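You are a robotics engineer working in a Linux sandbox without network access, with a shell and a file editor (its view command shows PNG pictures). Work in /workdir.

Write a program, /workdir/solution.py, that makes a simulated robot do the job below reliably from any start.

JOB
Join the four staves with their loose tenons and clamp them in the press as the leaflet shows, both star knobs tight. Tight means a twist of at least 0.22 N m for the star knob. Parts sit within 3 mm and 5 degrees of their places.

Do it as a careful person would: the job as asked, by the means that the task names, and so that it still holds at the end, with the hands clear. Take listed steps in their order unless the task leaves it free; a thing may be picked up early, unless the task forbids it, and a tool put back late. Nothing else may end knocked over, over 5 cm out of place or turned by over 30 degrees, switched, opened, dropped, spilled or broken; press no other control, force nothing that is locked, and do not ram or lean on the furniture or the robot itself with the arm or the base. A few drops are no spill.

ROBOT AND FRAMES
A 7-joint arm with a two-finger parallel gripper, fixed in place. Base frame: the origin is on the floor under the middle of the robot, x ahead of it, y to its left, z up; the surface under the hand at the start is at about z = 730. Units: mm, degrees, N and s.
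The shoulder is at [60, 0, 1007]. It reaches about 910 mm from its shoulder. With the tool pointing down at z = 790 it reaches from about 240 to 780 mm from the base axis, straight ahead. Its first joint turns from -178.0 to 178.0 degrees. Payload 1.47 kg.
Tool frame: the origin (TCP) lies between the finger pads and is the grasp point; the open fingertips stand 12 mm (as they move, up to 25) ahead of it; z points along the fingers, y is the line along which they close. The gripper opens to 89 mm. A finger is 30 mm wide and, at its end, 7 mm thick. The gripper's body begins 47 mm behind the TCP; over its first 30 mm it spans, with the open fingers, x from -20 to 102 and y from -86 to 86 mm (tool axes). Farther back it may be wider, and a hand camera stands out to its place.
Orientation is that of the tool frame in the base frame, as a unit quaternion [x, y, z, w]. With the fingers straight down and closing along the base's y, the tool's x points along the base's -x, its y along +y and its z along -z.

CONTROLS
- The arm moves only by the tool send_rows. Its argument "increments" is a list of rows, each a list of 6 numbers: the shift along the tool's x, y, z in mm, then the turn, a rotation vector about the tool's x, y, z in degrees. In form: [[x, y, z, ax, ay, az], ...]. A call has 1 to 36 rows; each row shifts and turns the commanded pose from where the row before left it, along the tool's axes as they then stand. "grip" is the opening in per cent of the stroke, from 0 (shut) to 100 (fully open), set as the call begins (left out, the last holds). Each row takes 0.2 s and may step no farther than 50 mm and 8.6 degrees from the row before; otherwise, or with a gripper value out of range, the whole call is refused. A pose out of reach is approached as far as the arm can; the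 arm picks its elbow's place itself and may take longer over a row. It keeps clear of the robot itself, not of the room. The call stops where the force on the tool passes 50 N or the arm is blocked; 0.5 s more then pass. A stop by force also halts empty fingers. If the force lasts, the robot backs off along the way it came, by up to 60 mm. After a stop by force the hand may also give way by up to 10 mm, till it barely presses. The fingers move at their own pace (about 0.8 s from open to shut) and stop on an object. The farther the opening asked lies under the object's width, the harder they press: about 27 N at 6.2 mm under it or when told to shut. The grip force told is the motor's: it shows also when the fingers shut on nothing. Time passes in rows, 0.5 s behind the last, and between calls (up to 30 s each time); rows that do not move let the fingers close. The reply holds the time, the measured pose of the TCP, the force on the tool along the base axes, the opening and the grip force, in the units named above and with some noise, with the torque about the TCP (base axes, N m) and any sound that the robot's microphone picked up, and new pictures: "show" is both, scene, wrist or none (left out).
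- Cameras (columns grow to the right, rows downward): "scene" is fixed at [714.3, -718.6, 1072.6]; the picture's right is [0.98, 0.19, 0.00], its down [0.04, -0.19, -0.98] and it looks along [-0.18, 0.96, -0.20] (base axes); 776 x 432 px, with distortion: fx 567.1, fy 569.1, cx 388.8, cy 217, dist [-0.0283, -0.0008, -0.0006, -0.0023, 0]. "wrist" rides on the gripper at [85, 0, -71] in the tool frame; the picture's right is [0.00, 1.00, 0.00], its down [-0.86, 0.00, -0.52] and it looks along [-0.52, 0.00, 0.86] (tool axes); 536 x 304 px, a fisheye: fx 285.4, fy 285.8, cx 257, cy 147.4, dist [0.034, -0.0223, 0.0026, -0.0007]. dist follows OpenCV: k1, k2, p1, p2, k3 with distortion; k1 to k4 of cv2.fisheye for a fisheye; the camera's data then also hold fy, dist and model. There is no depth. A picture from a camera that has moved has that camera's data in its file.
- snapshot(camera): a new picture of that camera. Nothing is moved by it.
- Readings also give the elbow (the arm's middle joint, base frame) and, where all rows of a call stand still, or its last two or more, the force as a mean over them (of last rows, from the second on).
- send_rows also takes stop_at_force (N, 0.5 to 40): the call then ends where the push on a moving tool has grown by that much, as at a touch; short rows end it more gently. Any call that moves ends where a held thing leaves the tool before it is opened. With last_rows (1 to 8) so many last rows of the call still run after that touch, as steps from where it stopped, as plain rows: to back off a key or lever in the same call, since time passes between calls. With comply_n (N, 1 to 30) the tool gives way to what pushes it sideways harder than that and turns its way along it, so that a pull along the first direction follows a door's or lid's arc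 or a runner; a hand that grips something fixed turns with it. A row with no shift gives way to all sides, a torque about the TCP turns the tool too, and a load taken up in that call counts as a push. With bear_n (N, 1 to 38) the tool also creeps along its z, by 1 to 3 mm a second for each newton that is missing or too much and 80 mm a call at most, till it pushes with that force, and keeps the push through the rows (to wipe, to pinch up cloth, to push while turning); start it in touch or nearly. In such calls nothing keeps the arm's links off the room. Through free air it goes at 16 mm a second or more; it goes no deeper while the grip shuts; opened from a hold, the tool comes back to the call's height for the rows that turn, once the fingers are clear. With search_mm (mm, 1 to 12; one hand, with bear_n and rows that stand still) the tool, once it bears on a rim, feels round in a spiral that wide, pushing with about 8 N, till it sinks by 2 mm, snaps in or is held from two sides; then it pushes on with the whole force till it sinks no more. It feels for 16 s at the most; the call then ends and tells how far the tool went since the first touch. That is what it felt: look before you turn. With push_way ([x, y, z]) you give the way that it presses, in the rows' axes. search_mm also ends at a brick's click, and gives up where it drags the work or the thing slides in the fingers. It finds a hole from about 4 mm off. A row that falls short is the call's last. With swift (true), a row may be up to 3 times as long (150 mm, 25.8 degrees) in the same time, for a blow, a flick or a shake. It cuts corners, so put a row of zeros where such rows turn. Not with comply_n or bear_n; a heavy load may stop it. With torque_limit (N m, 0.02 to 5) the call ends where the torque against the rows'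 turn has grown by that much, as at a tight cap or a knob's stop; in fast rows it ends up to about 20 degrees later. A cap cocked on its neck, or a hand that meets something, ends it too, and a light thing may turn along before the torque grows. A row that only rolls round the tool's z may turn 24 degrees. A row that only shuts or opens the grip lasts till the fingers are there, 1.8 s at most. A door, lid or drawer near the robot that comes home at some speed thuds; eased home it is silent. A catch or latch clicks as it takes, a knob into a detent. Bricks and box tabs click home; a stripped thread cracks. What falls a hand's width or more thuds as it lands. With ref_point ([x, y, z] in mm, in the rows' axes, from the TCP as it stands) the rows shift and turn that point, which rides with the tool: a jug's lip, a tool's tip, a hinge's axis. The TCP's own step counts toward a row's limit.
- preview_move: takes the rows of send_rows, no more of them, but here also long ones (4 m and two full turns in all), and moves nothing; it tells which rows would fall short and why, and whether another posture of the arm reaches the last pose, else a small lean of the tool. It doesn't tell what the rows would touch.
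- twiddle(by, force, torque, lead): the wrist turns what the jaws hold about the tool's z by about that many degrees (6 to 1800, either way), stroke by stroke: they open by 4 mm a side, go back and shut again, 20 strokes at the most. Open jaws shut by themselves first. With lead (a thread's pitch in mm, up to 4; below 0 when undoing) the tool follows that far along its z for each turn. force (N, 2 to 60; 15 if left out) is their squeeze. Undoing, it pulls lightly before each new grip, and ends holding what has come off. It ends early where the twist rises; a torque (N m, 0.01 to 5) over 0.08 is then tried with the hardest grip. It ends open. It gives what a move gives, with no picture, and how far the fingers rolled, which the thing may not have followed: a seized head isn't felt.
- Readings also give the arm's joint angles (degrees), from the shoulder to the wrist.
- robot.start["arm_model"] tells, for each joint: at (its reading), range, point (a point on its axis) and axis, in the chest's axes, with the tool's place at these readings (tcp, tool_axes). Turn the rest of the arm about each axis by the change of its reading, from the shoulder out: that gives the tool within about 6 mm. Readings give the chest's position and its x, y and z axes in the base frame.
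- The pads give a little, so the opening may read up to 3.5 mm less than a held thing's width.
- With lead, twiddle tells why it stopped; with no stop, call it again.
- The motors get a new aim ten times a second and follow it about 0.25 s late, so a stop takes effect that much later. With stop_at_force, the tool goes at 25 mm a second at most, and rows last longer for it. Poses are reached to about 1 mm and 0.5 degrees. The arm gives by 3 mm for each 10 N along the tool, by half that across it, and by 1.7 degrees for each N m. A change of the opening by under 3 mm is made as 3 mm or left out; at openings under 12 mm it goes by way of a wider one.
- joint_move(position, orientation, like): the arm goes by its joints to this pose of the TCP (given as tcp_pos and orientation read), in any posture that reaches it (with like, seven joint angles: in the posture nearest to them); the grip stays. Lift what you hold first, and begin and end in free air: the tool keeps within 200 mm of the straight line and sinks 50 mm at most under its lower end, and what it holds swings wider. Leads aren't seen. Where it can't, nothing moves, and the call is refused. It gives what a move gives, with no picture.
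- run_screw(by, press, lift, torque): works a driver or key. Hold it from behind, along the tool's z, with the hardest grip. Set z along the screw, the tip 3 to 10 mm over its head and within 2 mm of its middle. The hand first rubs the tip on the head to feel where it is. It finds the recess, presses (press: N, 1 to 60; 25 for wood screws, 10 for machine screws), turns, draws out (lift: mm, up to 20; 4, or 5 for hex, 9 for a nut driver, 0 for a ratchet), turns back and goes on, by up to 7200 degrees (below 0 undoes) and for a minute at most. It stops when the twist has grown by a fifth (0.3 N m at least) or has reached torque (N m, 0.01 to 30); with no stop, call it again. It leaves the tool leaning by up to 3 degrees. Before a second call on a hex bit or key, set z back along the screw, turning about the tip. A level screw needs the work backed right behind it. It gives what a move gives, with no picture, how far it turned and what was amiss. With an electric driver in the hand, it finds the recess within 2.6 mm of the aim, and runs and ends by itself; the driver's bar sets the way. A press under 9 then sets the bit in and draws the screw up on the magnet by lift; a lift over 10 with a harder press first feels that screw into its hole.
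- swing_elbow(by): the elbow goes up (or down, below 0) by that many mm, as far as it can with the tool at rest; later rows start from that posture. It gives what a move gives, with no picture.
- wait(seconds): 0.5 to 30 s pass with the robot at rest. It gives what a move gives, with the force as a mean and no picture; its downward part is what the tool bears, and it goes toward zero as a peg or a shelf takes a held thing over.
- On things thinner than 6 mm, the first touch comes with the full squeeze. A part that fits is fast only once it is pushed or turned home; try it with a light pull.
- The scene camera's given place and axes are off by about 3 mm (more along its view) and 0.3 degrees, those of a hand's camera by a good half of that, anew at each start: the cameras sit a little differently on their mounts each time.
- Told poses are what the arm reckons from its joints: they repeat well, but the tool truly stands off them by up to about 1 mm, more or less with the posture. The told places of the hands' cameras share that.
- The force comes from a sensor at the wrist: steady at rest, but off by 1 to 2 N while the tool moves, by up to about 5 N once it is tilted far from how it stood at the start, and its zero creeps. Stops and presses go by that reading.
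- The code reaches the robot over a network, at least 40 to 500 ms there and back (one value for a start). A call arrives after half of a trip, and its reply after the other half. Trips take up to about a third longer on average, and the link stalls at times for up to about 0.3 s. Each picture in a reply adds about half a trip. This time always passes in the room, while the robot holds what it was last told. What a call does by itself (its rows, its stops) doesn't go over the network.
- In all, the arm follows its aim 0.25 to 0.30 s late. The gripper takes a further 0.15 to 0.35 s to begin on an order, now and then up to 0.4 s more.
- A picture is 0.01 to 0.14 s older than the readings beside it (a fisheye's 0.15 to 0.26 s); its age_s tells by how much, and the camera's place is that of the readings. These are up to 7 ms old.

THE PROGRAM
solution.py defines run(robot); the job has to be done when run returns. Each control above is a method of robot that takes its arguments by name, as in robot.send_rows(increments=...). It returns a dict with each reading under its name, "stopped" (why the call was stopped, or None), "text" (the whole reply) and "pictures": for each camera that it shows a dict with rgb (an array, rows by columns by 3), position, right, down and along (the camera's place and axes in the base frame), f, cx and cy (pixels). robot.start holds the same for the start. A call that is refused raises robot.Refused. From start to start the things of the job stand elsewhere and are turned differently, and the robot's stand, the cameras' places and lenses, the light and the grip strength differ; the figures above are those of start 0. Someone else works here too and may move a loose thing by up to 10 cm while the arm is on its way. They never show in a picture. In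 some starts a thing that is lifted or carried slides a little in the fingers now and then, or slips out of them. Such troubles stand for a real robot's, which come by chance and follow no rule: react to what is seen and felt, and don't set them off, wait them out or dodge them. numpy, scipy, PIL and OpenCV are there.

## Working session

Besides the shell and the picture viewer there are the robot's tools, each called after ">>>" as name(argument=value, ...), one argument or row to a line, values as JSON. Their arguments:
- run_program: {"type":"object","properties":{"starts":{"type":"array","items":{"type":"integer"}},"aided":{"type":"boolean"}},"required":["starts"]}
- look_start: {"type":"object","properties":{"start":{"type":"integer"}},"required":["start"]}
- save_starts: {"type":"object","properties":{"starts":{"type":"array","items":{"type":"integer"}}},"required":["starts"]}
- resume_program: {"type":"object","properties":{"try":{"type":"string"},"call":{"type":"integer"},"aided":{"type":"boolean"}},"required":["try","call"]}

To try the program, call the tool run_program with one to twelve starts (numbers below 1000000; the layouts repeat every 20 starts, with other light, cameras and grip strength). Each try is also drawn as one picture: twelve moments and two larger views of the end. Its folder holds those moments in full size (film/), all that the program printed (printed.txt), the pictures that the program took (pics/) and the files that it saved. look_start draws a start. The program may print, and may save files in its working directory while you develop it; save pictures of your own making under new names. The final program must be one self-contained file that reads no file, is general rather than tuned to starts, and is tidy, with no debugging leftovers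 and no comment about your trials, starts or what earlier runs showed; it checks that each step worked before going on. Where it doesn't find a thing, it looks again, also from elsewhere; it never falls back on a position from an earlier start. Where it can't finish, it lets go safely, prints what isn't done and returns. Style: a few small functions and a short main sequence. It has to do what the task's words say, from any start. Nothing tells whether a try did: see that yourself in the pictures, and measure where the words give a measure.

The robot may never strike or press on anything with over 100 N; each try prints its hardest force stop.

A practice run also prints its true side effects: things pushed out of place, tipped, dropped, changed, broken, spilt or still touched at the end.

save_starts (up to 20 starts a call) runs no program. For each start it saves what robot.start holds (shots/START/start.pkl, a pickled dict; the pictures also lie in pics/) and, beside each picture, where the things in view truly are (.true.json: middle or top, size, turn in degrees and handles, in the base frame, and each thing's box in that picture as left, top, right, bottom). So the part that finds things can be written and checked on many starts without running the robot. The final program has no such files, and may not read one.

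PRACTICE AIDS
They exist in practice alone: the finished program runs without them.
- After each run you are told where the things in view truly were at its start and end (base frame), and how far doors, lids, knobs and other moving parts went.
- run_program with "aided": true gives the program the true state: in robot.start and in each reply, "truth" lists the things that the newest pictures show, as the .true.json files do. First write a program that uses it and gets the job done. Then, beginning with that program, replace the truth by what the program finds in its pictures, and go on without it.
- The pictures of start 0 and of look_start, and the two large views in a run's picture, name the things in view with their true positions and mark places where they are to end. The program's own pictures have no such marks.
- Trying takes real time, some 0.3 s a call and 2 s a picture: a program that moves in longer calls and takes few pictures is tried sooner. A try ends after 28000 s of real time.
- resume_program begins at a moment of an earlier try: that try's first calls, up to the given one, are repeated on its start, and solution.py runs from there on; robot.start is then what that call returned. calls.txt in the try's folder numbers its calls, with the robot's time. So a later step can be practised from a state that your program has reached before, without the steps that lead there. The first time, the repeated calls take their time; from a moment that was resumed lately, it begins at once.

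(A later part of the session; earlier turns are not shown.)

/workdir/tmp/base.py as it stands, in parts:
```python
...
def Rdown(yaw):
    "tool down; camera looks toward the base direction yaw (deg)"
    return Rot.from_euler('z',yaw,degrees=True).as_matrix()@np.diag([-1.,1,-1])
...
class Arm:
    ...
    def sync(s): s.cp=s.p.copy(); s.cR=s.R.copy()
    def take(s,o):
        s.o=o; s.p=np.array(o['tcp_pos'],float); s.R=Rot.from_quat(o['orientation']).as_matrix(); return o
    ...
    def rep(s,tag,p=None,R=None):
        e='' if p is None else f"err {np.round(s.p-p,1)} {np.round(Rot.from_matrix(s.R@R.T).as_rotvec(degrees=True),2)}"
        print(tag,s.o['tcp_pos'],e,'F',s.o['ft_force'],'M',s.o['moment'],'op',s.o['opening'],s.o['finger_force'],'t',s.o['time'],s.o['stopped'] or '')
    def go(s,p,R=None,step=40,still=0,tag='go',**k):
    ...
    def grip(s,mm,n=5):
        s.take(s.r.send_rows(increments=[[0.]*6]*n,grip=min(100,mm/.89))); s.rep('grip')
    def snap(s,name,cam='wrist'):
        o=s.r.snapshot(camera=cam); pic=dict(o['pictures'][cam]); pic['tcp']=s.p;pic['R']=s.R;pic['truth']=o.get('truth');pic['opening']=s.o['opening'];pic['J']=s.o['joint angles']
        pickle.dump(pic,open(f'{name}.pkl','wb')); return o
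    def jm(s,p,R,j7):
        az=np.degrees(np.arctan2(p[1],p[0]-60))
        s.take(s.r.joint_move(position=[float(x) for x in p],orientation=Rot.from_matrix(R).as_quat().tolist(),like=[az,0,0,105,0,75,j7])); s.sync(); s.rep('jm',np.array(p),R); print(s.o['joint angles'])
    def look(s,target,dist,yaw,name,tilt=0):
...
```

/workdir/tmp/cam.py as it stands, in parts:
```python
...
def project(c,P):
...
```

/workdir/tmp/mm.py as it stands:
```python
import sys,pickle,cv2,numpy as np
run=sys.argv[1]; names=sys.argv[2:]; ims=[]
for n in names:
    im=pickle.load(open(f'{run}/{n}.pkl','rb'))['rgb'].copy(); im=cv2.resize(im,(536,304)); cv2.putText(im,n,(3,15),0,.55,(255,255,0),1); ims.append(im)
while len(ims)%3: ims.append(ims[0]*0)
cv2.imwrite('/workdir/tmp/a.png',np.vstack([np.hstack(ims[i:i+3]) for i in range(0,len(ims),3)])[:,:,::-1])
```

View /workdir/tmp/a.png

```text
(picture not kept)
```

```bash
cd /workdir/tmp; cat >> cam.py <<'E'
def ray(c,uv):
    uv=np.asarray(uv,float); a=(uv[...,0]-c['cx'])/c['f'];b=(uv[...,1]-c['cy'])/c['fy'];k=c['dist']
    td=np.hypot(a,b)+1e-12;t=td.copy()
    for i in range(8):
        t2=t*t;t=td/(1+t2*(k[0]+t2*(k[1]+t2*(k[2]+t2*k[3]))))
    return (np.sin(t)*a/td)[...,None]*np.asarray(c['right'])+(np.sin(t)*b/td)[...,None]*np.asarray(c['down'])+np.cos(t)[...,None]*np.asarray(c['along'])
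def grid(im,x0,y0,s,step):
    im=im.copy()
    h,w=im.shape[:2]
    for t in np.arange(np.ceil(x0/step)*step,x0+w/s,step):
        x=int(round((t-x0)*s)); im[::4,min(x,w-1)]=(255,255,0); cv2.putText(im,f'{t:.0f}',(x+1,10),0,.33,(255,255,255))
    for t in np.arange(np.ceil(y0/step)*step,y0+h/s,step):
        y=int(round((t-y0)*s)); im[min(y,h-1),::4]=(255,255,0); cv2.putText(im,f'{t:.0f}',(0,y-1),0,.33,(255,255,255))
    return im
E
python3 - <<'E'
from cam import *
from scipy.ndimage import gaussian_filter1d as g1
L=lambda n: pickle.load(open(f'../runs/005_start12/{n}.pkl','rb'))
def edges(c,p0,d,n,along,w=3,thr=6):
    t=np.arange(0,n,.05); P=np.array(p0,float)+t[:,None,None]*np.array(d,float)+np.linspace(-w,w,9)[None,:,None]*np.array(along,float)
    m=project(c,P).astype(np.float32); v=cv2.remap(c['rgb'].astype(np.float32),m[...,0],m[...,1],cv2.INTER_CUBIC).mean(1)
    g=np.linalg.norm(g1(v,5,axis=0,order=1),axis=1)*20
    return [(round(float(np.array(p0)@np.abs(d)+t[i]),2),int(g[i])) for i in range(1,len(t)-1) if g[i]>g[i-1] and g[i]>=g[i+1] and g[i]>thr and g[i]==g[max(0,i-15):i+15].max()]
for z in (778,782,786):
  print('z',z)
  for n in ('p1','p2','p3','p5','p6'):
    print(n,'x',edges(L(n),[455,-160,z],[1,0,0],100,[0,1,0],thr=14))
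    print(n,'y',edges(L(n),[505,-240,z],[0,1,0],30,[1,0,0],thr=14),edges(L(n),[505,-10,z],[0,1,0],30,[1,0,0],thr=14) if n>'p4' else '',edges(L(n),[525,-285,z],[0,1,0],30,[1,0,0],thr=14))
E
```

```text
z 778
p1 x [(468.3, 145), (499.55, 116), (501.55, 21), (518.65, 75), (549.65, 181)]
p1 y [(-228.9, 96), (-217.15, 24)]  [(-278.8, 21), (-275.55, 93), (-272.7, 28)]
p2 x [(468.0, 178), (498.6, 93), (500.2, 71), (517.0, 45), (519.2, 84), (549.8, 186)]
p2 y [(-233.65, 18), (-231.2, 87), (-212.45, 14), (-211.35, 15)]  [(-259.5, 24), (-257.2, 132)]
p3 x [(468.0, 159), (498.75, 134), (500.05, 85), (517.25, 57), (518.75, 83), (549.65, 187)]
p3 y [(-229.65, 128), (-216.95, 35)]  [(-276.3, 140)]
p5 x [(464.55, 110), (494.95, 168), (499.9, 17), (514.25, 72), (545.1, 114), (549.7, 80)]
p5 y [(-228.6, 111), (-220.05, 24)] [(3.95, 81)] [(-274.35, 101)]
p6 x [(463.7, 112), (494.75, 172), (499.75, 26), (514.5, 152), (544.05, 200)]
p6 y [(-230.15, 101), (-217.6, 26)] [(-3.85, 16), (4.75, 65)] [(-267.15, 93)]
z 782
p1 x [(469.05, 123), (499.7, 120), (501.65, 21), (518.25, 69), (548.9, 163)]
p1 y [(-224.65, 98), (-213.1, 24)]  [(-273.55, 22), (-270.35, 96), (-267.55, 29)]
p2 x [(469.35, 177), (500.25, 106), (516.65, 64), (518.7, 42), (548.35, 178)]
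p2 y [(-226.8, 19), (-224.4, 87)]  []
p3 x [(469.3, 174), (499.0, 119), (500.2, 77), (504.1, 14), (516.85, 58), (518.4, 64), (548.25, 191)]
p3 y [(-225.25, 132), (-212.95, 36)]  [(-270.35, 142)]
p5 x [(466.9, 112), (496.7, 172), (501.5, 19), (515.55, 77), (545.75, 121), (550.3, 78)]
p5 y [(-225.85, 115), (-217.45, 25)] [(1.85, 86), (18.85, 31)] [(-270.65, 106)]
p6 x [(466.3, 114), (496.35, 176), (501.15, 27), (515.4, 152), (544.35, 193)]
p6 y [(-225.75, 108), (-213.5, 24)] [(-6.95, 15), (1.45, 67), (18.55, 37)] [(-261.7, 91)]
z 786
p1 x [(469.95, 134), (499.85, 112), (501.85, 14), (518.0, 67), (548.0, 147)]
p1 y [(-239.1, 18), (-237.6, 29), (-220.4, 100)]  [(-268.25, 22), (-265.1, 98), (-262.4, 30)]
p2 x [(470.55, 151), (481.25, 15), (500.35, 98), (516.35, 70), (517.95, 55), (547.05, 151)]
p2 y [(-234.45, 33), (-219.95, 20), (-217.6, 92)]  []
p3 x [(470.55, 165), (480.95, 14), (499.35, 111), (516.5, 60), (517.8, 63), (546.9, 182)]
p3 y [(-237.45, 36), (-220.8, 136)]  [(-283.15, 99), (-264.45, 144)]
p5 x [(469.25, 114), (498.4, 174), (503.15, 20), (516.9, 80), (546.45, 128), (550.85, 77)]
p5 y [(-239.5, 36), (-223.15, 120), (-214.9, 21)] [(-0.2, 89), (16.4, 24)] [(-266.9, 106)]
p6 x [(468.85, 117), (497.9, 171), (502.5, 26), (516.3, 159), (544.65, 194)]
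p6 y [(-237.85, 56), (-221.35, 112)] [(-1.85, 69), (14.75, 34)] [(-257.4, 87), (-256.3, 90)]
```

```bash
cd /workdir
python3 - <<'E'
s=open('/workdir/tmp/base.py').read()
s=s.replace("like=[az,0,0,105,0,75,j7])); s.sync();","like=[az,0,0,105,0,75,j7])); s.cp=np.array(p,float); s.cR=R;")
s+='''    def to(s,p,R=None,**k):
        R=s.cR if R is None else R; p=np.array(p,float)
        for i in range(3):
            s.go(p,R,still=1,**k)
            if np.linalg.norm(s.p-p)<1.2 or s.o['stopped']: break
            s.cp=s.p.copy()
    def raw(s,tag,**k):
        s.take(s.r.send_rows(**k)); s.sync(); s.rep(tag); print('   |',[l for l in s.o['text'].split('\\n') if l.split(':')[0] not in ('time','tcp_pos','orientation','ft_force','moment','opening','finger_force','joint angles','elbow','chest position','chest axes',"joints allow a turn about the tool's z of")])
    def tr(s,name):
        o=s.snap(name)
        return o['truth']
def show(T,*names):
    for t in T:
        if any(n in t['name'] for n in names): print('   T',t['name'],t['centre'],t['yaw'],t['tilt'],t['foot_top_z'])
Z=[[0.]*6]
'''
open('/workdir/tmp/base.py','w').write(s)
E
cat tmp/base.py > solution.py; cat >> solution.py <<'E'
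def run(robot):
    a=Arm(robot); R=Rdown(-90)
    a.go([308,362,1080])
    a.jm([490,195,1060],R,-72)
    a.grip(40,1)
    a.to([490,195,830]); a.to([490,195,785]); a.grip(0,1); a.snap('a0')
    a.to([490,195,1060]); a.snap('a1'); a.to([505,-110,1060]); a.to([505,-110,840]); show(a.tr('a2'),'walnut','press')
    a.raw('down',increments=[[0,0,2,0,0,0]]*20,stop_at_force=6); show(a.tr('a3'),'walnut','press')
    a.raw('bear',increments=Z*3,bear_n=15,search_mm=3); show(a.tr('a4'),'walnut','press')
    a.grip(30,1); a.to([505,-110,860],R); show(a.tr('a5'),'walnut','press')
    a.to([505,-110,1030],R)
    for k,(ty,my,RR) in enumerate(((-355,-180,R),(-405,-40,Rdown(90)))):
        a.to([516,ty,1030],R); a.grip(20,1); a.to([516,ty,810]); a.to([516,ty,786]); a.grip(0,1); a.snap(f'b{k}0')
        a.to([516,ty,815]); a.to([516,ty,1030]); a.snap(f'b{k}1')
        if k==0:
            a.to([505,my,1030],Rdown(-180)); a.to([505,my,1030],Rdown(-270))
        else: a.to([505,my,1030],R)
        a.to([505,my,862]); show(a.tr(f'b{k}2'),'tenon')
        a.raw('down',increments=[[0,0,2,0,0,0]]*15,stop_at_force=5); a.snap(f'b{k}3')
        a.raw('bear',increments=Z*3,bear_n=20,search_mm=3); 
        a.grip(20,1); a.to([505,my,880]); show(a.tr(f'b{k}4'),'tenon')
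        a.to([505,my,1030])
        if k==0: a.to([505,my,1030],Rdown(-180)); a.to([505,my,1030],R)
E
```

```text
(no output)
```

>>> run_program(
  starts=[12],
  aided=true,
)

```text
start 12: the program ran to its end; ended at 141 s after 71 calls; force stops 1, the hardest at 50 N; side effects: none; picture: runs/006_start12/film.png
truly, at the start (base frame, mm): walnut stave middle [490.0, 195.0, 761.0], turned -90.0 degrees; loose tenon middle [516.0, -355.0, 760.0], turned -90.0 degrees; loose tenon middle [516.0, -405.0, 760.0], turned -90.0 degrees; maple stave middle [328.0, 178.0, 757.0], turned -64.0 degrees; loose tenon middle [516.0, -455.0, 760.0], turned -90.0 degrees; loose tenon middle [564.0, -355.0, 760.0], turned -90.0 degrees; cherry stave middle [579.0, 267.0, 758.0], turned 88.0 degrees; loose tenon middle [564.0, -405.0, 760.0], turned -90.0 degrees; loose tenon middle [564.0, -455.0, 760.0], turned -90.0 degrees; beech stave middle [415.0, 195.0, 759.0], turned -90.0 degrees; clamp bar middle [350.0, -110.0, 751.0], turned -90.0 degrees; nylon spacer middle [572.0, -515.0, 745.0], turned 41.0 degrees; nylon spacer middle [690.0, -325.0, 735.0], turned 26.0 degrees; star knob middle [292.0, -247.0, 752.0], turned 45.0 degrees; star knob middle [452.0, -399.0, 752.0], turned -46.0 degrees
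truly, at the end (base frame, mm): walnut stave middle [503.0, -117.0, 791.0], turned -90.0 degrees; loose tenon middle [410.0, -197.0, 743.0], turned -46.0 degrees; loose tenon middle [444.0, -18.0, 755.0], turned 91.0 degrees; maple stave middle [328.0, 178.0, 757.0], turned -64.0 degrees; loose tenon middle [515.0, -455.0, 760.0], turned -89.0 degrees; loose tenon middle [562.0, -354.0, 760.0], turned -89.0 degrees; cherry stave middle [579.0, 267.0, 758.0], turned 88.0 degrees; loose tenon middle [563.0, -404.0, 760.0], turned -89.0 degrees; loose tenon middle [563.0, -454.0, 760.0], turned -89.0 degrees; beech stave middle [415.0, 195.0, 759.0], turned -90.0 degrees; clamp bar middle [350.0, -110.0, 751.0], turned -90.0 degrees; nylon spacer middle [572.0, -515.0, 745.0], turned 41.0 degrees; nylon spacer middle [690.0, -325.0, 735.0], turned 26.0 degrees; star knob middle [292.0, -247.0, 752.0], turned 45.0 degrees; star knob middle [452.0, -399.0, 752.0], turned -46.0 degrees; panel press middle [503.0, -116.0, 854.0], turned -90.0 degrees
 891.9] err [ 0.2 -0.9 29.9] [ 0.    0.   -0.16] F [0.3, 1.0, 0.2] M [-0.01, 0.08, 0.0] op 6.0 21.8 t 120.7 stopped in row 6: the force on the tool passed its limit at 50 N (the readings are from after the stop); the commanded pose is now the measured one
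   T loose tenon [414.0, -197.0, 749.0] -53.0 108 [739.0, 760.0]
   T loose tenon [504.0, -41.0, 867.0] -90.0 0 [852.0, 882.0]
   T loose tenon [515.0, -455.0, 760.0] -89.0 0 [745.0, 775.0]
   T loose tenon [562.0, -354.0, 760.0] -89.0 0 [745.0, 775.0]
   T loose tenon [563.0, -404.0, 760.0] -89.0 0 [745.0, 775.0]
   T loose tenon [563.0, -454.0, 760.0] -89.0 0 [745.0, 775.0]
down [505.7, -40.9, 891.8]  F [-0.4, 0.5, 1.0] M [0.1, -0.05, 0.0] op 6.0 21.1 t 122.8 stopped in row 3: the force on the tool changed by as much as was asked; the commanded pose now lies on the row's line, as far along as the tool got
   | ['stops so far: 1, the hardest at 50 N', "stopped in row 3: the force on the tool changed by as much as was asked; the commanded pose now lies on the row's line, as far along as the tool got"]
bear [507.5, -18.3, 864.5]  F [0.1, -0.2, 0.3] M [0.05, 0.01, -0.01] op 6.0 20.9 t 133.4 stopped in row 3: it sank and bears again, or is held from two sides; the commanded pose is now the measured one
   | ['mean force: [0.11, 2.79, 8.55]', 'the tool went since the first touch: [1.1, 21.7, -26.1]', 'stops so far: 1, the hardest at 50 N', 'stopped in row 3: it sank and bears again, or is held from two sides; the commanded pose is now the measured one']
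grip [507.6, -18.3, 864.5]  F [0.2, -0.1, -0.3] M [0.03, 0.03, -0.01] op 20.0 0.1 t 134.9 
go [505.1, -33.2, 879.3] err [ 0.1  6.8 -0.7] [-1.71  0.03  0.64] F [-0.6, 11.7, -1.4] M [-1.09, -0.08, -0.02] op 20.0 0.1 t 136.3 
go [505.4, -40.7, 879.3] err [ 0.4 -0.7 -0.7] [-1.79  0.12  0.56] F [2.1, 12.5, -2.5] M [-1.2, 0.19, -0.22] op 20.0 0.1 t 137.5 
   T loose tenon [410.0, -197.0, 743.0] -46.0 90 [740.0, 746.0]
   T loose tenon [444.0, -21.0, 759.0] 91.0 90 [755.0, 762.0]
   T loose tenon [515.0, -455.0, 760.0] -89.0 0 [745.0, 775.0]
   T loose tenon [562.0, -354.0, 760.0] -89.0 0 [745.0, 775.0]
   T loose tenon [563.0, -404.0, 760.0] -89.0 0 [745.0, 775.0]
   T loose tenon [563.0, -454.0, 760.0] -89.0 0 [745.0, 775.0]
go [505.0, -46.2, 1030.9] err [ 0.  -6.2  0.9] [0. 0. 0.] F [0.4, -0.3, -0.7] M [0.06, 0.04, -0.01] op 20.0 0.0 t 140.0 
go [504.9, -40.5, 1029.5] err [-0.1 -0.5 -0.5] [0. 0. 0.] F [-0.1, -0.3, -0.1] M [0.04, -0.02, -0.02] op 20.0 0.0 t 141.2
```

```bash
cd /workdir; R=$(ls -d runs/* | tail -1); grep -v 'T loose tenon \[5[16]' $R/printed.txt | grep -v ' 10[0-9][0-9]\.[0-9]\] err' | cut -c1-230; python3 tmp/mm.py $R a0 a2 a3 b00 b01 b02 b03 b04 b14
```

```text
[35.6, -1.6, -11.2, 103.5, -0.1, 78.0, -65.7]
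grip [489.7, 195.2, 1060.1]  F [-0.5, 0.3, -0.4] M [-0.04, -0.07, 0.0] op 39.6 0.1 t 5.0 
go [489.7, 194.6, 830.2] err [-0.3 -0.4  0.2] [0.16 0.   0.08] F [0.0, 0.1, -0.1] M [-0.01, 0.0, 0.0] op 39.6 0.1 t 7.3 
go [489.4, 195.1, 785.1] err [-0.6  0.1  0.1] [0.16 0.   0.08] F [-0.1, 0.1, -0.3] M [-0.01, -0.01, 0.0] op 39.6 0.0 t 8.8 
grip [489.4, 195.1, 785.4]  F [-0.2, -0.1, 0.0] M [-0.06, -0.02, -0.03] op 18.0 21.6 t 10.5 
go [505.0, -109.7, 840.1] err [0.  0.3 0.1] [-0.08 -0.08 -0.  ] F [0.1, -0.1, -1.4] M [0.01, 0.01, 0.0] op 18.0 21.8 t 19.0 
   T walnut stave [504.0, -109.0, 816.0] -90.0 0 [795.0, 838.0]
   T panel press [505.0, -110.0, 854.0] -90.0 0 [740.0, 967.0]
down [506.0, -109.6, 815.3]  F [-0.1, -0.2, -0.5] M [0.08, -0.04, -0.01] op 18.0 21.8 t 23.4 stopped in row 15: the force on the tool changed by as much as was asked; the commanded pose now lies on the row's line, as far along as 
   | ["stopped in row 15: the force on the tool changed by as much as was asked; the commanded pose now lies on the row's line, as far along as the tool got"]
   T walnut stave [505.0, -109.0, 791.0] -90.0 0 [770.0, 812.0]
   T panel press [505.0, -110.0, 854.0] -90.0 0 [740.0, 967.0]
bear [505.9, -109.7, 812.3]  F [-0.5, -0.3, 0.4] M [-0.11, -0.09, -0.01] op 18.0 21.6 t 39.5 stopped in row 3: it sank and bears again, or is held from two sides; the commanded pose is now the measured one
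   | ['mean force: [-0.12, -0.15, 7.08]', 'the tool went since the first touch: [0.1, 0.2, -2.8]', 'stopped in row 3: it sank and bears again, or is held from two sides; the commanded pose is now the measured one']
   T walnut stave [505.0, -109.0, 792.0] -90.0 0 [770.0, 813.0]
   T panel press [505.0, -110.0, 854.0] -90.0 0 [740.0, 967.0]
grip [506.0, -109.7, 812.3]  F [-0.4, -0.3, -0.1] M [0.05, -0.07, -0.01] op 29.6 0.2 t 41.7 
go [505.0, -109.9, 860.1] err [0.  0.1 0.1] [ 0.24  0.08 -0.16] F [-0.4, 0.3, -0.4] M [-0.04, -0.06, -0.01] op 29.6 0.0 t 43.2 
   T walnut stave [505.0, -109.0, 791.0] -90.0 0 [770.0, 812.0]
   T panel press [505.0, -110.0, 854.0] -90.0 0 [740.0, 967.0]
grip [516.1, -354.9, 1030.2]  F [-0.3, 0.1, -0.3] M [-0.01, -0.06, -0.01] op 19.6 0.0 t 51.1 
go [514.8, -357.3, 811.6] err [-1.2 -2.3  1.6] [ 0.97  0.16 -0.4 ] F [0.6, -4.8, 2.5] M [0.7, 0.05, -0.05] op 19.6 0.0 t 53.3 
go [515.1, -356.6, 810.4] err [-0.9 -1.6  0.4] [ 1.54  0.08 -0.32] F [-0.3, -7.3, 2.8] M [0.96, 0.02, 0.09] op 19.6 0.1 t 54.6 
go [515.3, -356.3, 810.1] err [-0.7 -1.3  0.1] [ 1.78  0.   -0.16] F [-0.7, -8.4, 2.7] M [1.05, 0.0, 0.16] op 19.6 0.2 t 55.9 
go [516.2, -355.2, 786.8] err [ 0.2 -0.2  0.8] [ 2.03  0.08 -0.49] F [0.2, -9.2, 3.6] M [1.22, 0.03, 0.04] op 19.6 0.1 t 57.1 
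grip [516.7, -355.2, 786.7]  F [-0.7, -8.2, 4.2] M [1.21, -0.07, 0.11] op 6.0 20.9 t 58.6 
go [516.8, -352.2, 810.9] err [ 0.8  2.8 -4.1] [ 0.41  0.24 -0.32] F [0.0, -5.3, -2.6] M [0.22, -0.02, 0.03] op 6.0 21.5 t 60.5 
go [518.2, -351.9, 817.1] err [2.2 3.1 2.1] [ 0.24  0.24 -0.16] F [1.0, -0.9, -2.0] M [-0.02, 0.07, -0.12] op 6.0 21.3 t 61.7 
go [516.1, -354.6, 814.9] err [ 0.1  0.4 -0.1] [ 0.24  0.24 -0.  ] F [0.1, 0.0, -0.7] M [0.01, 0.01, -0.01] op 6.0 21.3 t 63.0 
go [507.3, -183.3, 867.9] err [ 2.3 -3.3  5.9] [-0.32 -0.49 -0.16] F [0.7, -4.0, 10.1] M [-0.21, 0.04, 0.09] op 6.0 21.5 t 76.4 
go [507.4, -183.6, 867.7] err [ 2.4 -3.6  5.7] [-0.49 -0.49 -0.16] F [2.6, -9.6, 18.3] M [-0.13, 0.27, 0.18] op 6.0 21.3 t 77.7 
go [507.5, -183.6, 867.7] err [ 2.5 -3.6  5.7] [-0.57 -0.57 -0.16] F [5.1, -14.7, 25.2] M [-0.03, 0.57, 0.28] op 6.0 20.9 t 79.0 
   T loose tenon [507.0, -183.0, 841.0] 90.0 2 [826.0, 857.0]
down [509.1, -184.8, 867.0]  F [1.3, -1.4, 0.8] M [0.1, 0.11, 0.09] op 6.0 21.4 t 81.0 stopped in row 3: the force on the tool changed by as much as was asked; the commanded pose now lies on the row's line, as far along as the too
   | ["stopped in row 3: the force on the tool changed by as much as was asked; the commanded pose now lies on the row's line, as far along as the tool got"]
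bear [511.3, -189.1, 837.9]  F [-0.6, -0.2, 0.2] M [0.04, -0.09, -0.01] op 6.0 20.8 t 90.1 stopped in row 3: it sank and bears again, or is held from two sides; the commanded pose is now the measured one
   | ['mean force: [-0.28, -0.06, 11.83]', 'the tool went since the first touch: [0.8, -2.8, -27.6]', 'stopped in row 3: it sank and bears again, or is held from two sides; the commanded pose is now the measured one']
grip [511.7, -189.1, 838.3]  F [-0.7, 0.2, 1.8] M [0.04, -0.01, -0.01] op 20.0 0.4 t 91.5 
go [505.4, -180.5, 879.0] err [ 0.4 -0.5 -1. ] [0. 0. 0.] F [0.1, -0.1, -0.8] M [0.02, 0.01, -0.02] op 20.0 0.1 t 93.0 
   T loose tenon [414.0, -197.0, 749.0] -53.0 108 [739.0, 760.0]
grip [515.2, -405.1, 1029.8]  F [0.0, -0.1, -0.4] M [0.02, 0.0, -0.02] op 20.0 0.1 t 105.9 
go [516.2, -405.1, 809.2] err [ 0.2 -0.1 -0.8] [ 0.08  0.08 -0.  ] F [-0.2, -0.4, -0.6] M [0.06, -0.03, -0.02] op 20.0 0.1 t 108.2 
go [516.0, -405.5, 785.8] err [ 0.  -0.5 -0.2] [-0.    0.16 -0.  ] F [0.0, -0.1, -0.2] M [0.02, 0.0, -0.02] op 20.0 0.0 t 109.5 
grip [516.0, -405.4, 785.7]  F [-0.3, 0.0, -0.2] M [0.0, -0.05, -0.02] op 6.0 20.7 t 110.9 
go [516.0, -405.4, 814.5] err [ 0.  -0.4 -0.5] [-0.    0.16 -0.  ] F [-0.1, -0.2, -0.5] M [0.03, -0.02, -0.02] op 6.0 21.3 t 112.7 
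go [505.2, -40.9, 891.9] err [ 0.2 -0.9 29.9] [ 0.    0.   -0.16] F [0.3, 1.0, 0.2] M [-0.01, 0.08, 0.0] op 6.0 21.8 t 120.7 stopped in row 6: the force on the tool passed its limit at 50 N (the readings are from after the stop); 
   T loose tenon [414.0, -197.0, 749.0] -53.0 108 [739.0, 760.0]
   T loose tenon [504.0, -41.0, 867.0] -90.0 0 [852.0, 882.0]
down [505.7, -40.9, 891.8]  F [-0.4, 0.5, 1.0] M [0.1, -0.05, 0.0] op 6.0 21.1 t 122.8 stopped in row 3: the force on the tool changed by as much as was asked; the commanded pose now lies on the row's line, as far along as the too
   | ['stops so far: 1, the hardest at 50 N', "stopped in row 3: the force on the tool changed by as much as was asked; the commanded pose now lies on the row's line, as far along as the tool got"]
bear [507.5, -18.3, 864.5]  F [0.1, -0.2, 0.3] M [0.05, 0.01, -0.01] op 6.0 20.9 t 133.4 stopped in row 3: it sank and bears again, or is held from two sides; the commanded pose is now the measured one
   | ['mean force: [0.11, 2.79, 8.55]', 'the tool went since the first touch: [1.1, 21.7, -26.1]', 'stops so far: 1, the hardest at 50 N', 'stopped in row 3: it sank and bears again, or is held from two sides; the commanded pose i
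grip [507.6, -18.3, 864.5]  F [0.2, -0.1, -0.3] M [0.03, 0.03, -0.01] op 20.0 0.1 t 134.9 
go [505.1, -33.2, 879.3] err [ 0.1  6.8 -0.7] [-1.71  0.03  0.64] F [-0.6, 11.7, -1.4] M [-1.09, -0.08, -0.02] op 20.0 0.1 t 136.3 
go [505.4, -40.7, 879.3] err [ 0.4 -0.7 -0.7] [-1.79  0.12  0.56] F [2.1, 12.5, -2.5] M [-1.2, 0.19, -0.22] op 20.0 0.1 t 137.5 
   T loose tenon [410.0, -197.0, 743.0] -46.0 90 [740.0, 746.0]
   T loose tenon [444.0, -21.0, 759.0] 91.0 90 [755.0, 762.0]
```

View /workdir/tmp/a.png

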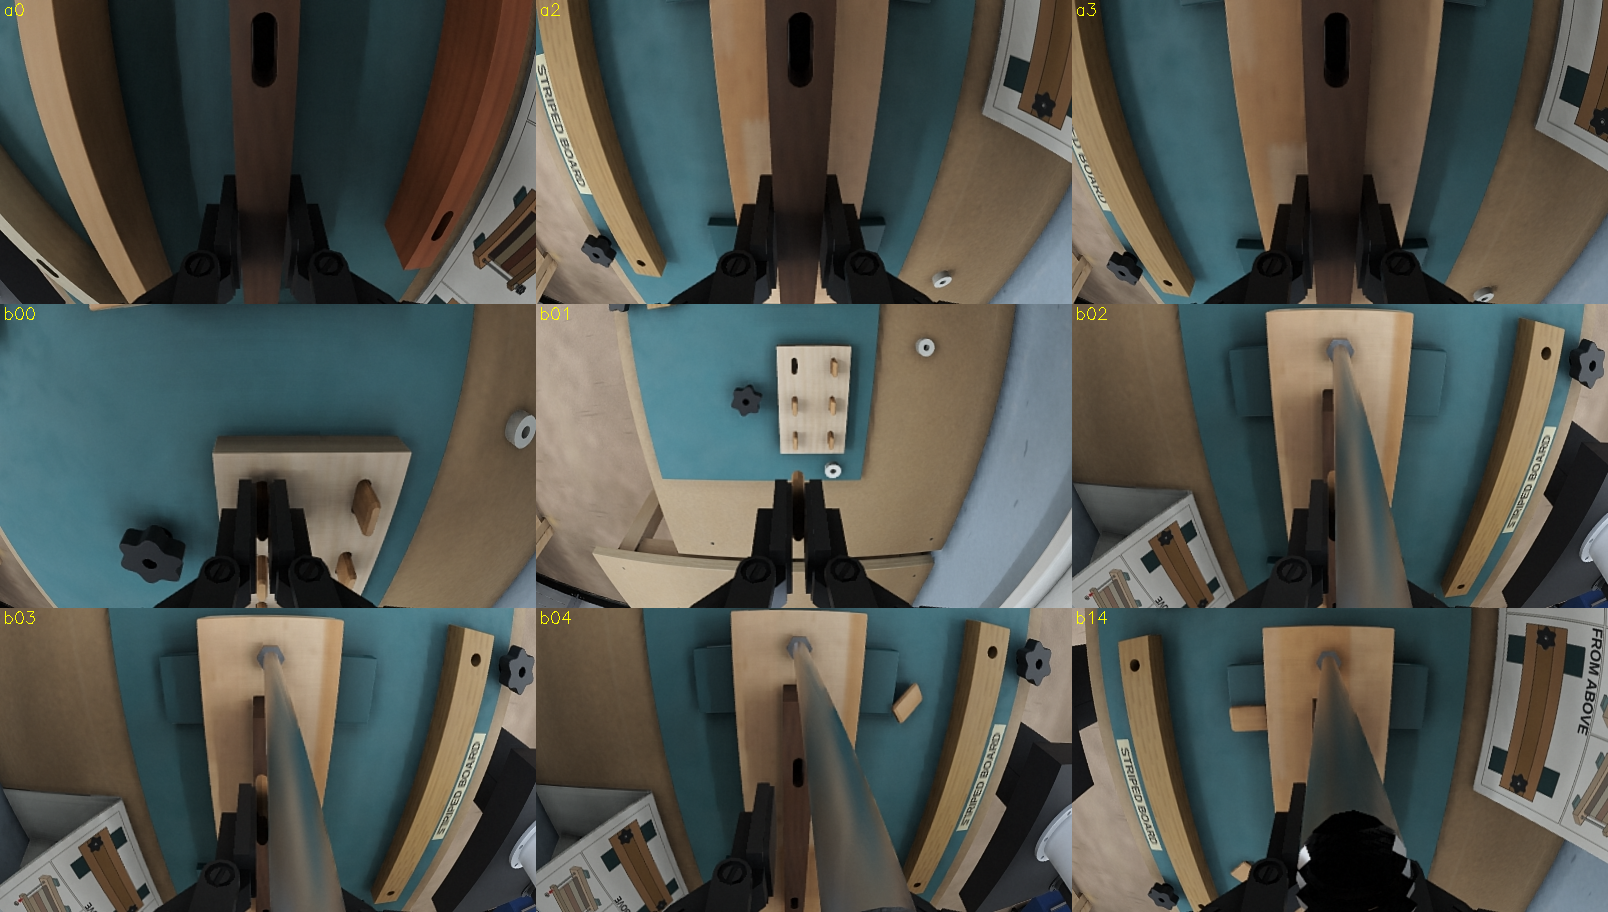

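```bash
cd /workdir; sed -n 12,24p runs/006_start12/calls.txt
cat >> tmp/base.py <<'E'
def near(T,name,p):
    c=[t for t in T if name in t['name']]
    if c: show([min(c,key=lambda t:np.linalg.norm(np.array(t['centre'])-p))],name)
def turn(a,y0,y1,p):
    a.go(p,Rdown((y0+y1)/2),step=50); a.to(p,Rdown(y1))
def tenon(a,tx,ty,yaw0,my,top,off,tag):
    yaw=-90 if my<-110 else -270
    a.to([tx,ty,1020],Rdown(yaw0),grip=22,step=50); a.to([tx,ty,800],step=50); a.to([tx,ty,786]); a.grip(0,1)
    a.go([tx,ty,810],step=10); a.go([tx,ty,1020],step=50)
    p=np.array([505+off[0],my+off[1],1020])
    if yaw!=yaw0: turn(a,yaw0,yaw,p)
    else: a.to(p,step=50)
    p[2]=top+45; a.to(p,step=50); near(a.tr(tag+'a'),'tenon',p)
    a.raw('down',increments=[[0,0,2,0,0,0]]*13,stop_at_force=5)
    a.raw('bear',increments=Z*8,bear_n=15)
    if a.p[2]>top+29: a.raw('search',increments=Z*3,bear_n=15,search_mm=3)
    ok=a.p[2]<top+29
    if not ok: a.snap(tag+'f'); raise SystemError('no')
    a.grip(20,1); a.to([505,my,top+60]); near(a.tr(tag+'b'),'tenon',np.array([505,my,top]))
    a.go([505,my,1020],step=50); return yaw
def stave(a,x,y,yaw,h,top,tag,name):
    a.go([x,y,1030],step=50); a.to([x,y,1030],Rdown(yaw),grip=40,step=50); a.to([x,y,740+h+40],step=50); a.to([x,y,740+h+5]); a.grip(0,1)
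    a.go([x,y,1040],step=50); a.to([505,-110,1040],Rdown(-90),step=50); a.to([505,-110,top+h+5+20],step=50); show(a.tr(tag+'a'),name)
    a.raw('down',increments=[[0,0,2,0,0,0]]*13,stop_at_force=6)
    a.raw('bear',increments=Z*8,bear_n=25)
    if a.p[2]>top+h+7: a.raw('search',increments=Z*3,bear_n=25,search_mm=3)
    if a.p[2]>top+h+7: show(a.tr(tag+'f'),name); raise SystemError('no')
    a.grip(30,1); a.to([505,-110,top+h+50],Rdown(-90)); show(a.tr(tag+'b'),name,'press'); a.go([505,-110,1030],step=50)
E
cat tmp/base.py > solution.py; cat >> solution.py <<'E'
def run(robot):
    a=Arm(robot); R=Rdown(-90)
    a.to([505,-110,1020],R)
    tenon(a,516,-405,-90,-180,812,(0,0),'t1')
    turn(a,-90,-270,[516,-355,1020])
    tenon(a,516,-355,-270,-40,812,(1,0),'t2')
    turn(a,-270,-90,[450,0,1030])
    stave(a,328,178,-64,34,812,'m','maple')
    tenon(a,516,-455,-90,-155,846,(0,2),'t3')
E
```

```text
12 19.3 s snapshot
13 23.4 s send_rows
14 23.8 s snapshot
15 39.5 s send_rows
16 39.9 s snapshot
17 41.7 s send_rows
18 43.2 s send_rows
19 43.6 s snapshot
20 45.8 s send_rows
21 48.2 s send_rows
22 49.6 s send_rows
23 51.1 s send_rows
24 53.3 s send_rows
```

>>> resume_program(
  try="runs/006_start12",
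  call=18,
  aided=true,
)

```text
start 12: the program ran to its end; ended at 186 s after 79 calls; force stops 0; side effects: none; picture: runs/007_start12/film.png
truly, at the start (base frame, mm): walnut stave middle [490.0, 195.0, 761.0], turned -90.0 degrees; loose tenon middle [516.0, -355.0, 760.0], turned -90.0 degrees; loose tenon middle [516.0, -405.0, 760.0], turned -90.0 degrees; maple stave middle [328.0, 178.0, 757.0], turned -64.0 degrees; loose tenon middle [516.0, -455.0, 760.0], turned -90.0 degrees; loose tenon middle [564.0, -355.0, 760.0], turned -90.0 degrees; cherry stave middle [579.0, 267.0, 758.0], turned 88.0 degrees; loose tenon middle [564.0, -405.0, 760.0], turned -90.0 degrees; loose tenon middle [564.0, -455.0, 760.0], turned -90.0 degrees; beech stave middle [415.0, 195.0, 759.0], turned -90.0 degrees; clamp bar middle [350.0, -110.0, 751.0], turned -90.0 degrees; nylon spacer middle [572.0, -515.0, 745.0], turned 41.0 degrees; nylon spacer middle [690.0, -325.0, 735.0], turned 26.0 degrees; star knob middle [292.0, -247.0, 752.0], turned 45.0 degrees; star knob middle [452.0, -399.0, 752.0], turned -46.0 degrees
truly, at the end (base frame, mm): walnut stave middle [506.0, -110.0, 791.0], turned -90.0 degrees; loose tenon middle [505.0, -40.0, 812.0], turned -90.0 degrees; loose tenon middle [505.0, -180.0, 812.0], turned -90.0 degrees; maple stave middle [328.0, 178.0, 757.0], turned -64.0 degrees; loose tenon middle [505.0, -154.0, 827.0], turned -90.0 degrees; loose tenon middle [563.0, -355.0, 760.0], turned -90.0 degrees; cherry stave middle [579.0, 267.0, 758.0], turned 88.0 degrees; loose tenon middle [564.0, -405.0, 760.0], turned -90.0 degrees; loose tenon middle [564.0, -455.0, 760.0], turned -90.0 degrees; beech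 stave middle [415.0, 195.0, 759.0], turned -90.0 degrees; clamp bar middle [350.0, -110.0, 751.0], turned -90.0 degrees; nylon spacer middle [572.0, -515.0, 745.0], turned 41.0 degrees; nylon spacer middle [690.0, -325.0, 735.0], turned 26.0 degrees; star knob middle [292.0, -247.0, 752.0], turned 45.0 degrees; star knob middle [452.0, -399.0, 752.0], turned -46.0 degrees; panel press middle [505.0, -110.0, 854.0], turned -90.0 degrees
 t 148.8 
go [505.5, -109.8, 895.2] err [ 0.5  0.2 -0.8] [-0.    0.16 -0.32] F [0.2, -0.2, -0.2] M [0.04, 0.02, -0.01] op 30.0 0.0 t 150.1 
   T maple stave [328.0, 178.0, 757.0] -64.0 0 [740.0, 774.0]
   T panel press [505.0, -110.0, 854.0] -90.0 0 [740.0, 967.0]
go [505.6, -110.3, 1028.8] err [ 0.6 -0.3 -1.2] [ 0.08  0.08 -0.32] F [0.0, -0.6, -0.2] M [0.09, -0.01, -0.02] op 30.0 0.0 t 153.0 
go [514.9, -456.0, 1019.0] err [-1.1 -1.  -1. ] [-0.    0.16 -0.32] F [0.1, -0.3, -0.8] M [0.04, 0.01, -0.01] op 20.0 0.2 t 156.2 
go [515.9, -454.8, 1020.5] err [-0.1  0.2  0.5] [-0.    0.16 -0.32] F [-0.3, 0.1, -0.2] M [-0.01, -0.05, -0.01] op 20.0 0.1 t 157.5 
go [516.1, -453.9, 800.3] err [0.1 1.1 0.3] [-0.    0.16 -0.16] F [0.1, 0.0, -0.1] M [0.0, 0.02, -0.01] op 20.0 0.1 t 160.3 
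go [516.3, -454.6, 786.5] err [0.3 0.4 0.5] [ 0.08  0.08 -0.32] F [0.0, 0.3, -0.6] M [-0.04, 0.0, -0.01] op 20.0 0.0 t 161.7 
grip [516.3, -454.5, 786.6]  F [-0.1, 0.2, -0.6] M [-0.03, -0.01, -0.01] op 6.0 21.2 t 163.1 
go [515.8, -454.0, 810.4] err [-0.2  1.   0.4] [ 0.08  0.08 -0.16] F [0.5, -0.2, -0.8] M [0.03, 0.07, -0.01] op 6.0 21.5 t 164.6 
go [516.5, -454.1, 1020.3] err [0.5 0.9 0.3] [ 0.08  0.24 -0.32] F [0.5, -1.1, -0.9] M [0.17, 0.06, -0.01] op 6.0 22.0 t 166.4 
go [506.4, -152.6, 1021.2] err [1.4 0.4 1.2] [ 0.08  0.08 -0.16] F [0.1, -0.2, -0.5] M [0.03, 0.0, -0.01] op 6.0 21.5 t 168.9 
go [506.0, -153.2, 1020.3] err [ 1.  -0.2  0.3] [ 0.08  0.08 -0.32] F [0.1, 0.0, -0.7] M [0.01, 0.01, -0.02] op 6.0 21.8 t 170.2 
go [504.2, -152.8, 890.9] err [-0.8  0.2 -0.1] [ 0.08  0.08 -0.32] F [-0.4, -0.5, 0.0] M [0.08, -0.06, -0.01] op 6.0 21.3 t 171.9 
   T loose tenon [504.0, -154.0, 865.0] -90.0 0 [850.0, 880.0]
down [504.8, -153.1, 864.7]  F [-0.3, -0.5, 0.2] M [0.08, -0.04, -0.01] op 6.0 21.3 t 175.9 
   | []
bear [505.6, -153.8, 852.2]  F [-2.5, 3.1, 14.8] M [0.05, 0.13, -0.01] op 6.0 21.8 t 178.3 
   | ['mean force: [-1.73, 2.06, 10.46]']
grip [505.5, -153.9, 852.2]  F [0.1, -0.1, -0.7] M [0.02, 0.01, -0.01] op 20.0 0.1 t 180.4 
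go [504.0, -154.3, 898.5] err [-1.   0.7 -7.5] [ 0.24  0.4  -0.  ] F [-0.3, -0.2, -0.8] M [0.04, -0.04, -0.01] op 20.0 0.0 t 182.1 
go [505.5, -155.3, 905.5] err [ 0.5 -0.3 -0.5] [ 0.24  0.4  -0.  ] F [-0.1, 0.0, -0.6] M [-0.01, 0.0, -0.01] op 20.0 0.1 t 183.4 
   T loose tenon [505.0, -154.0, 827.0] -90.0 0 [812.0, 842.0]
go [506.4, -155.2, 1018.5] err [ 1.4 -0.2 -1.5] [ 0.24  0.4  -0.  ] F [-0.1, 0.2, -0.6] M [-0.04, -0.01, -0.02] op 20.0 0.1 t 186.2
```

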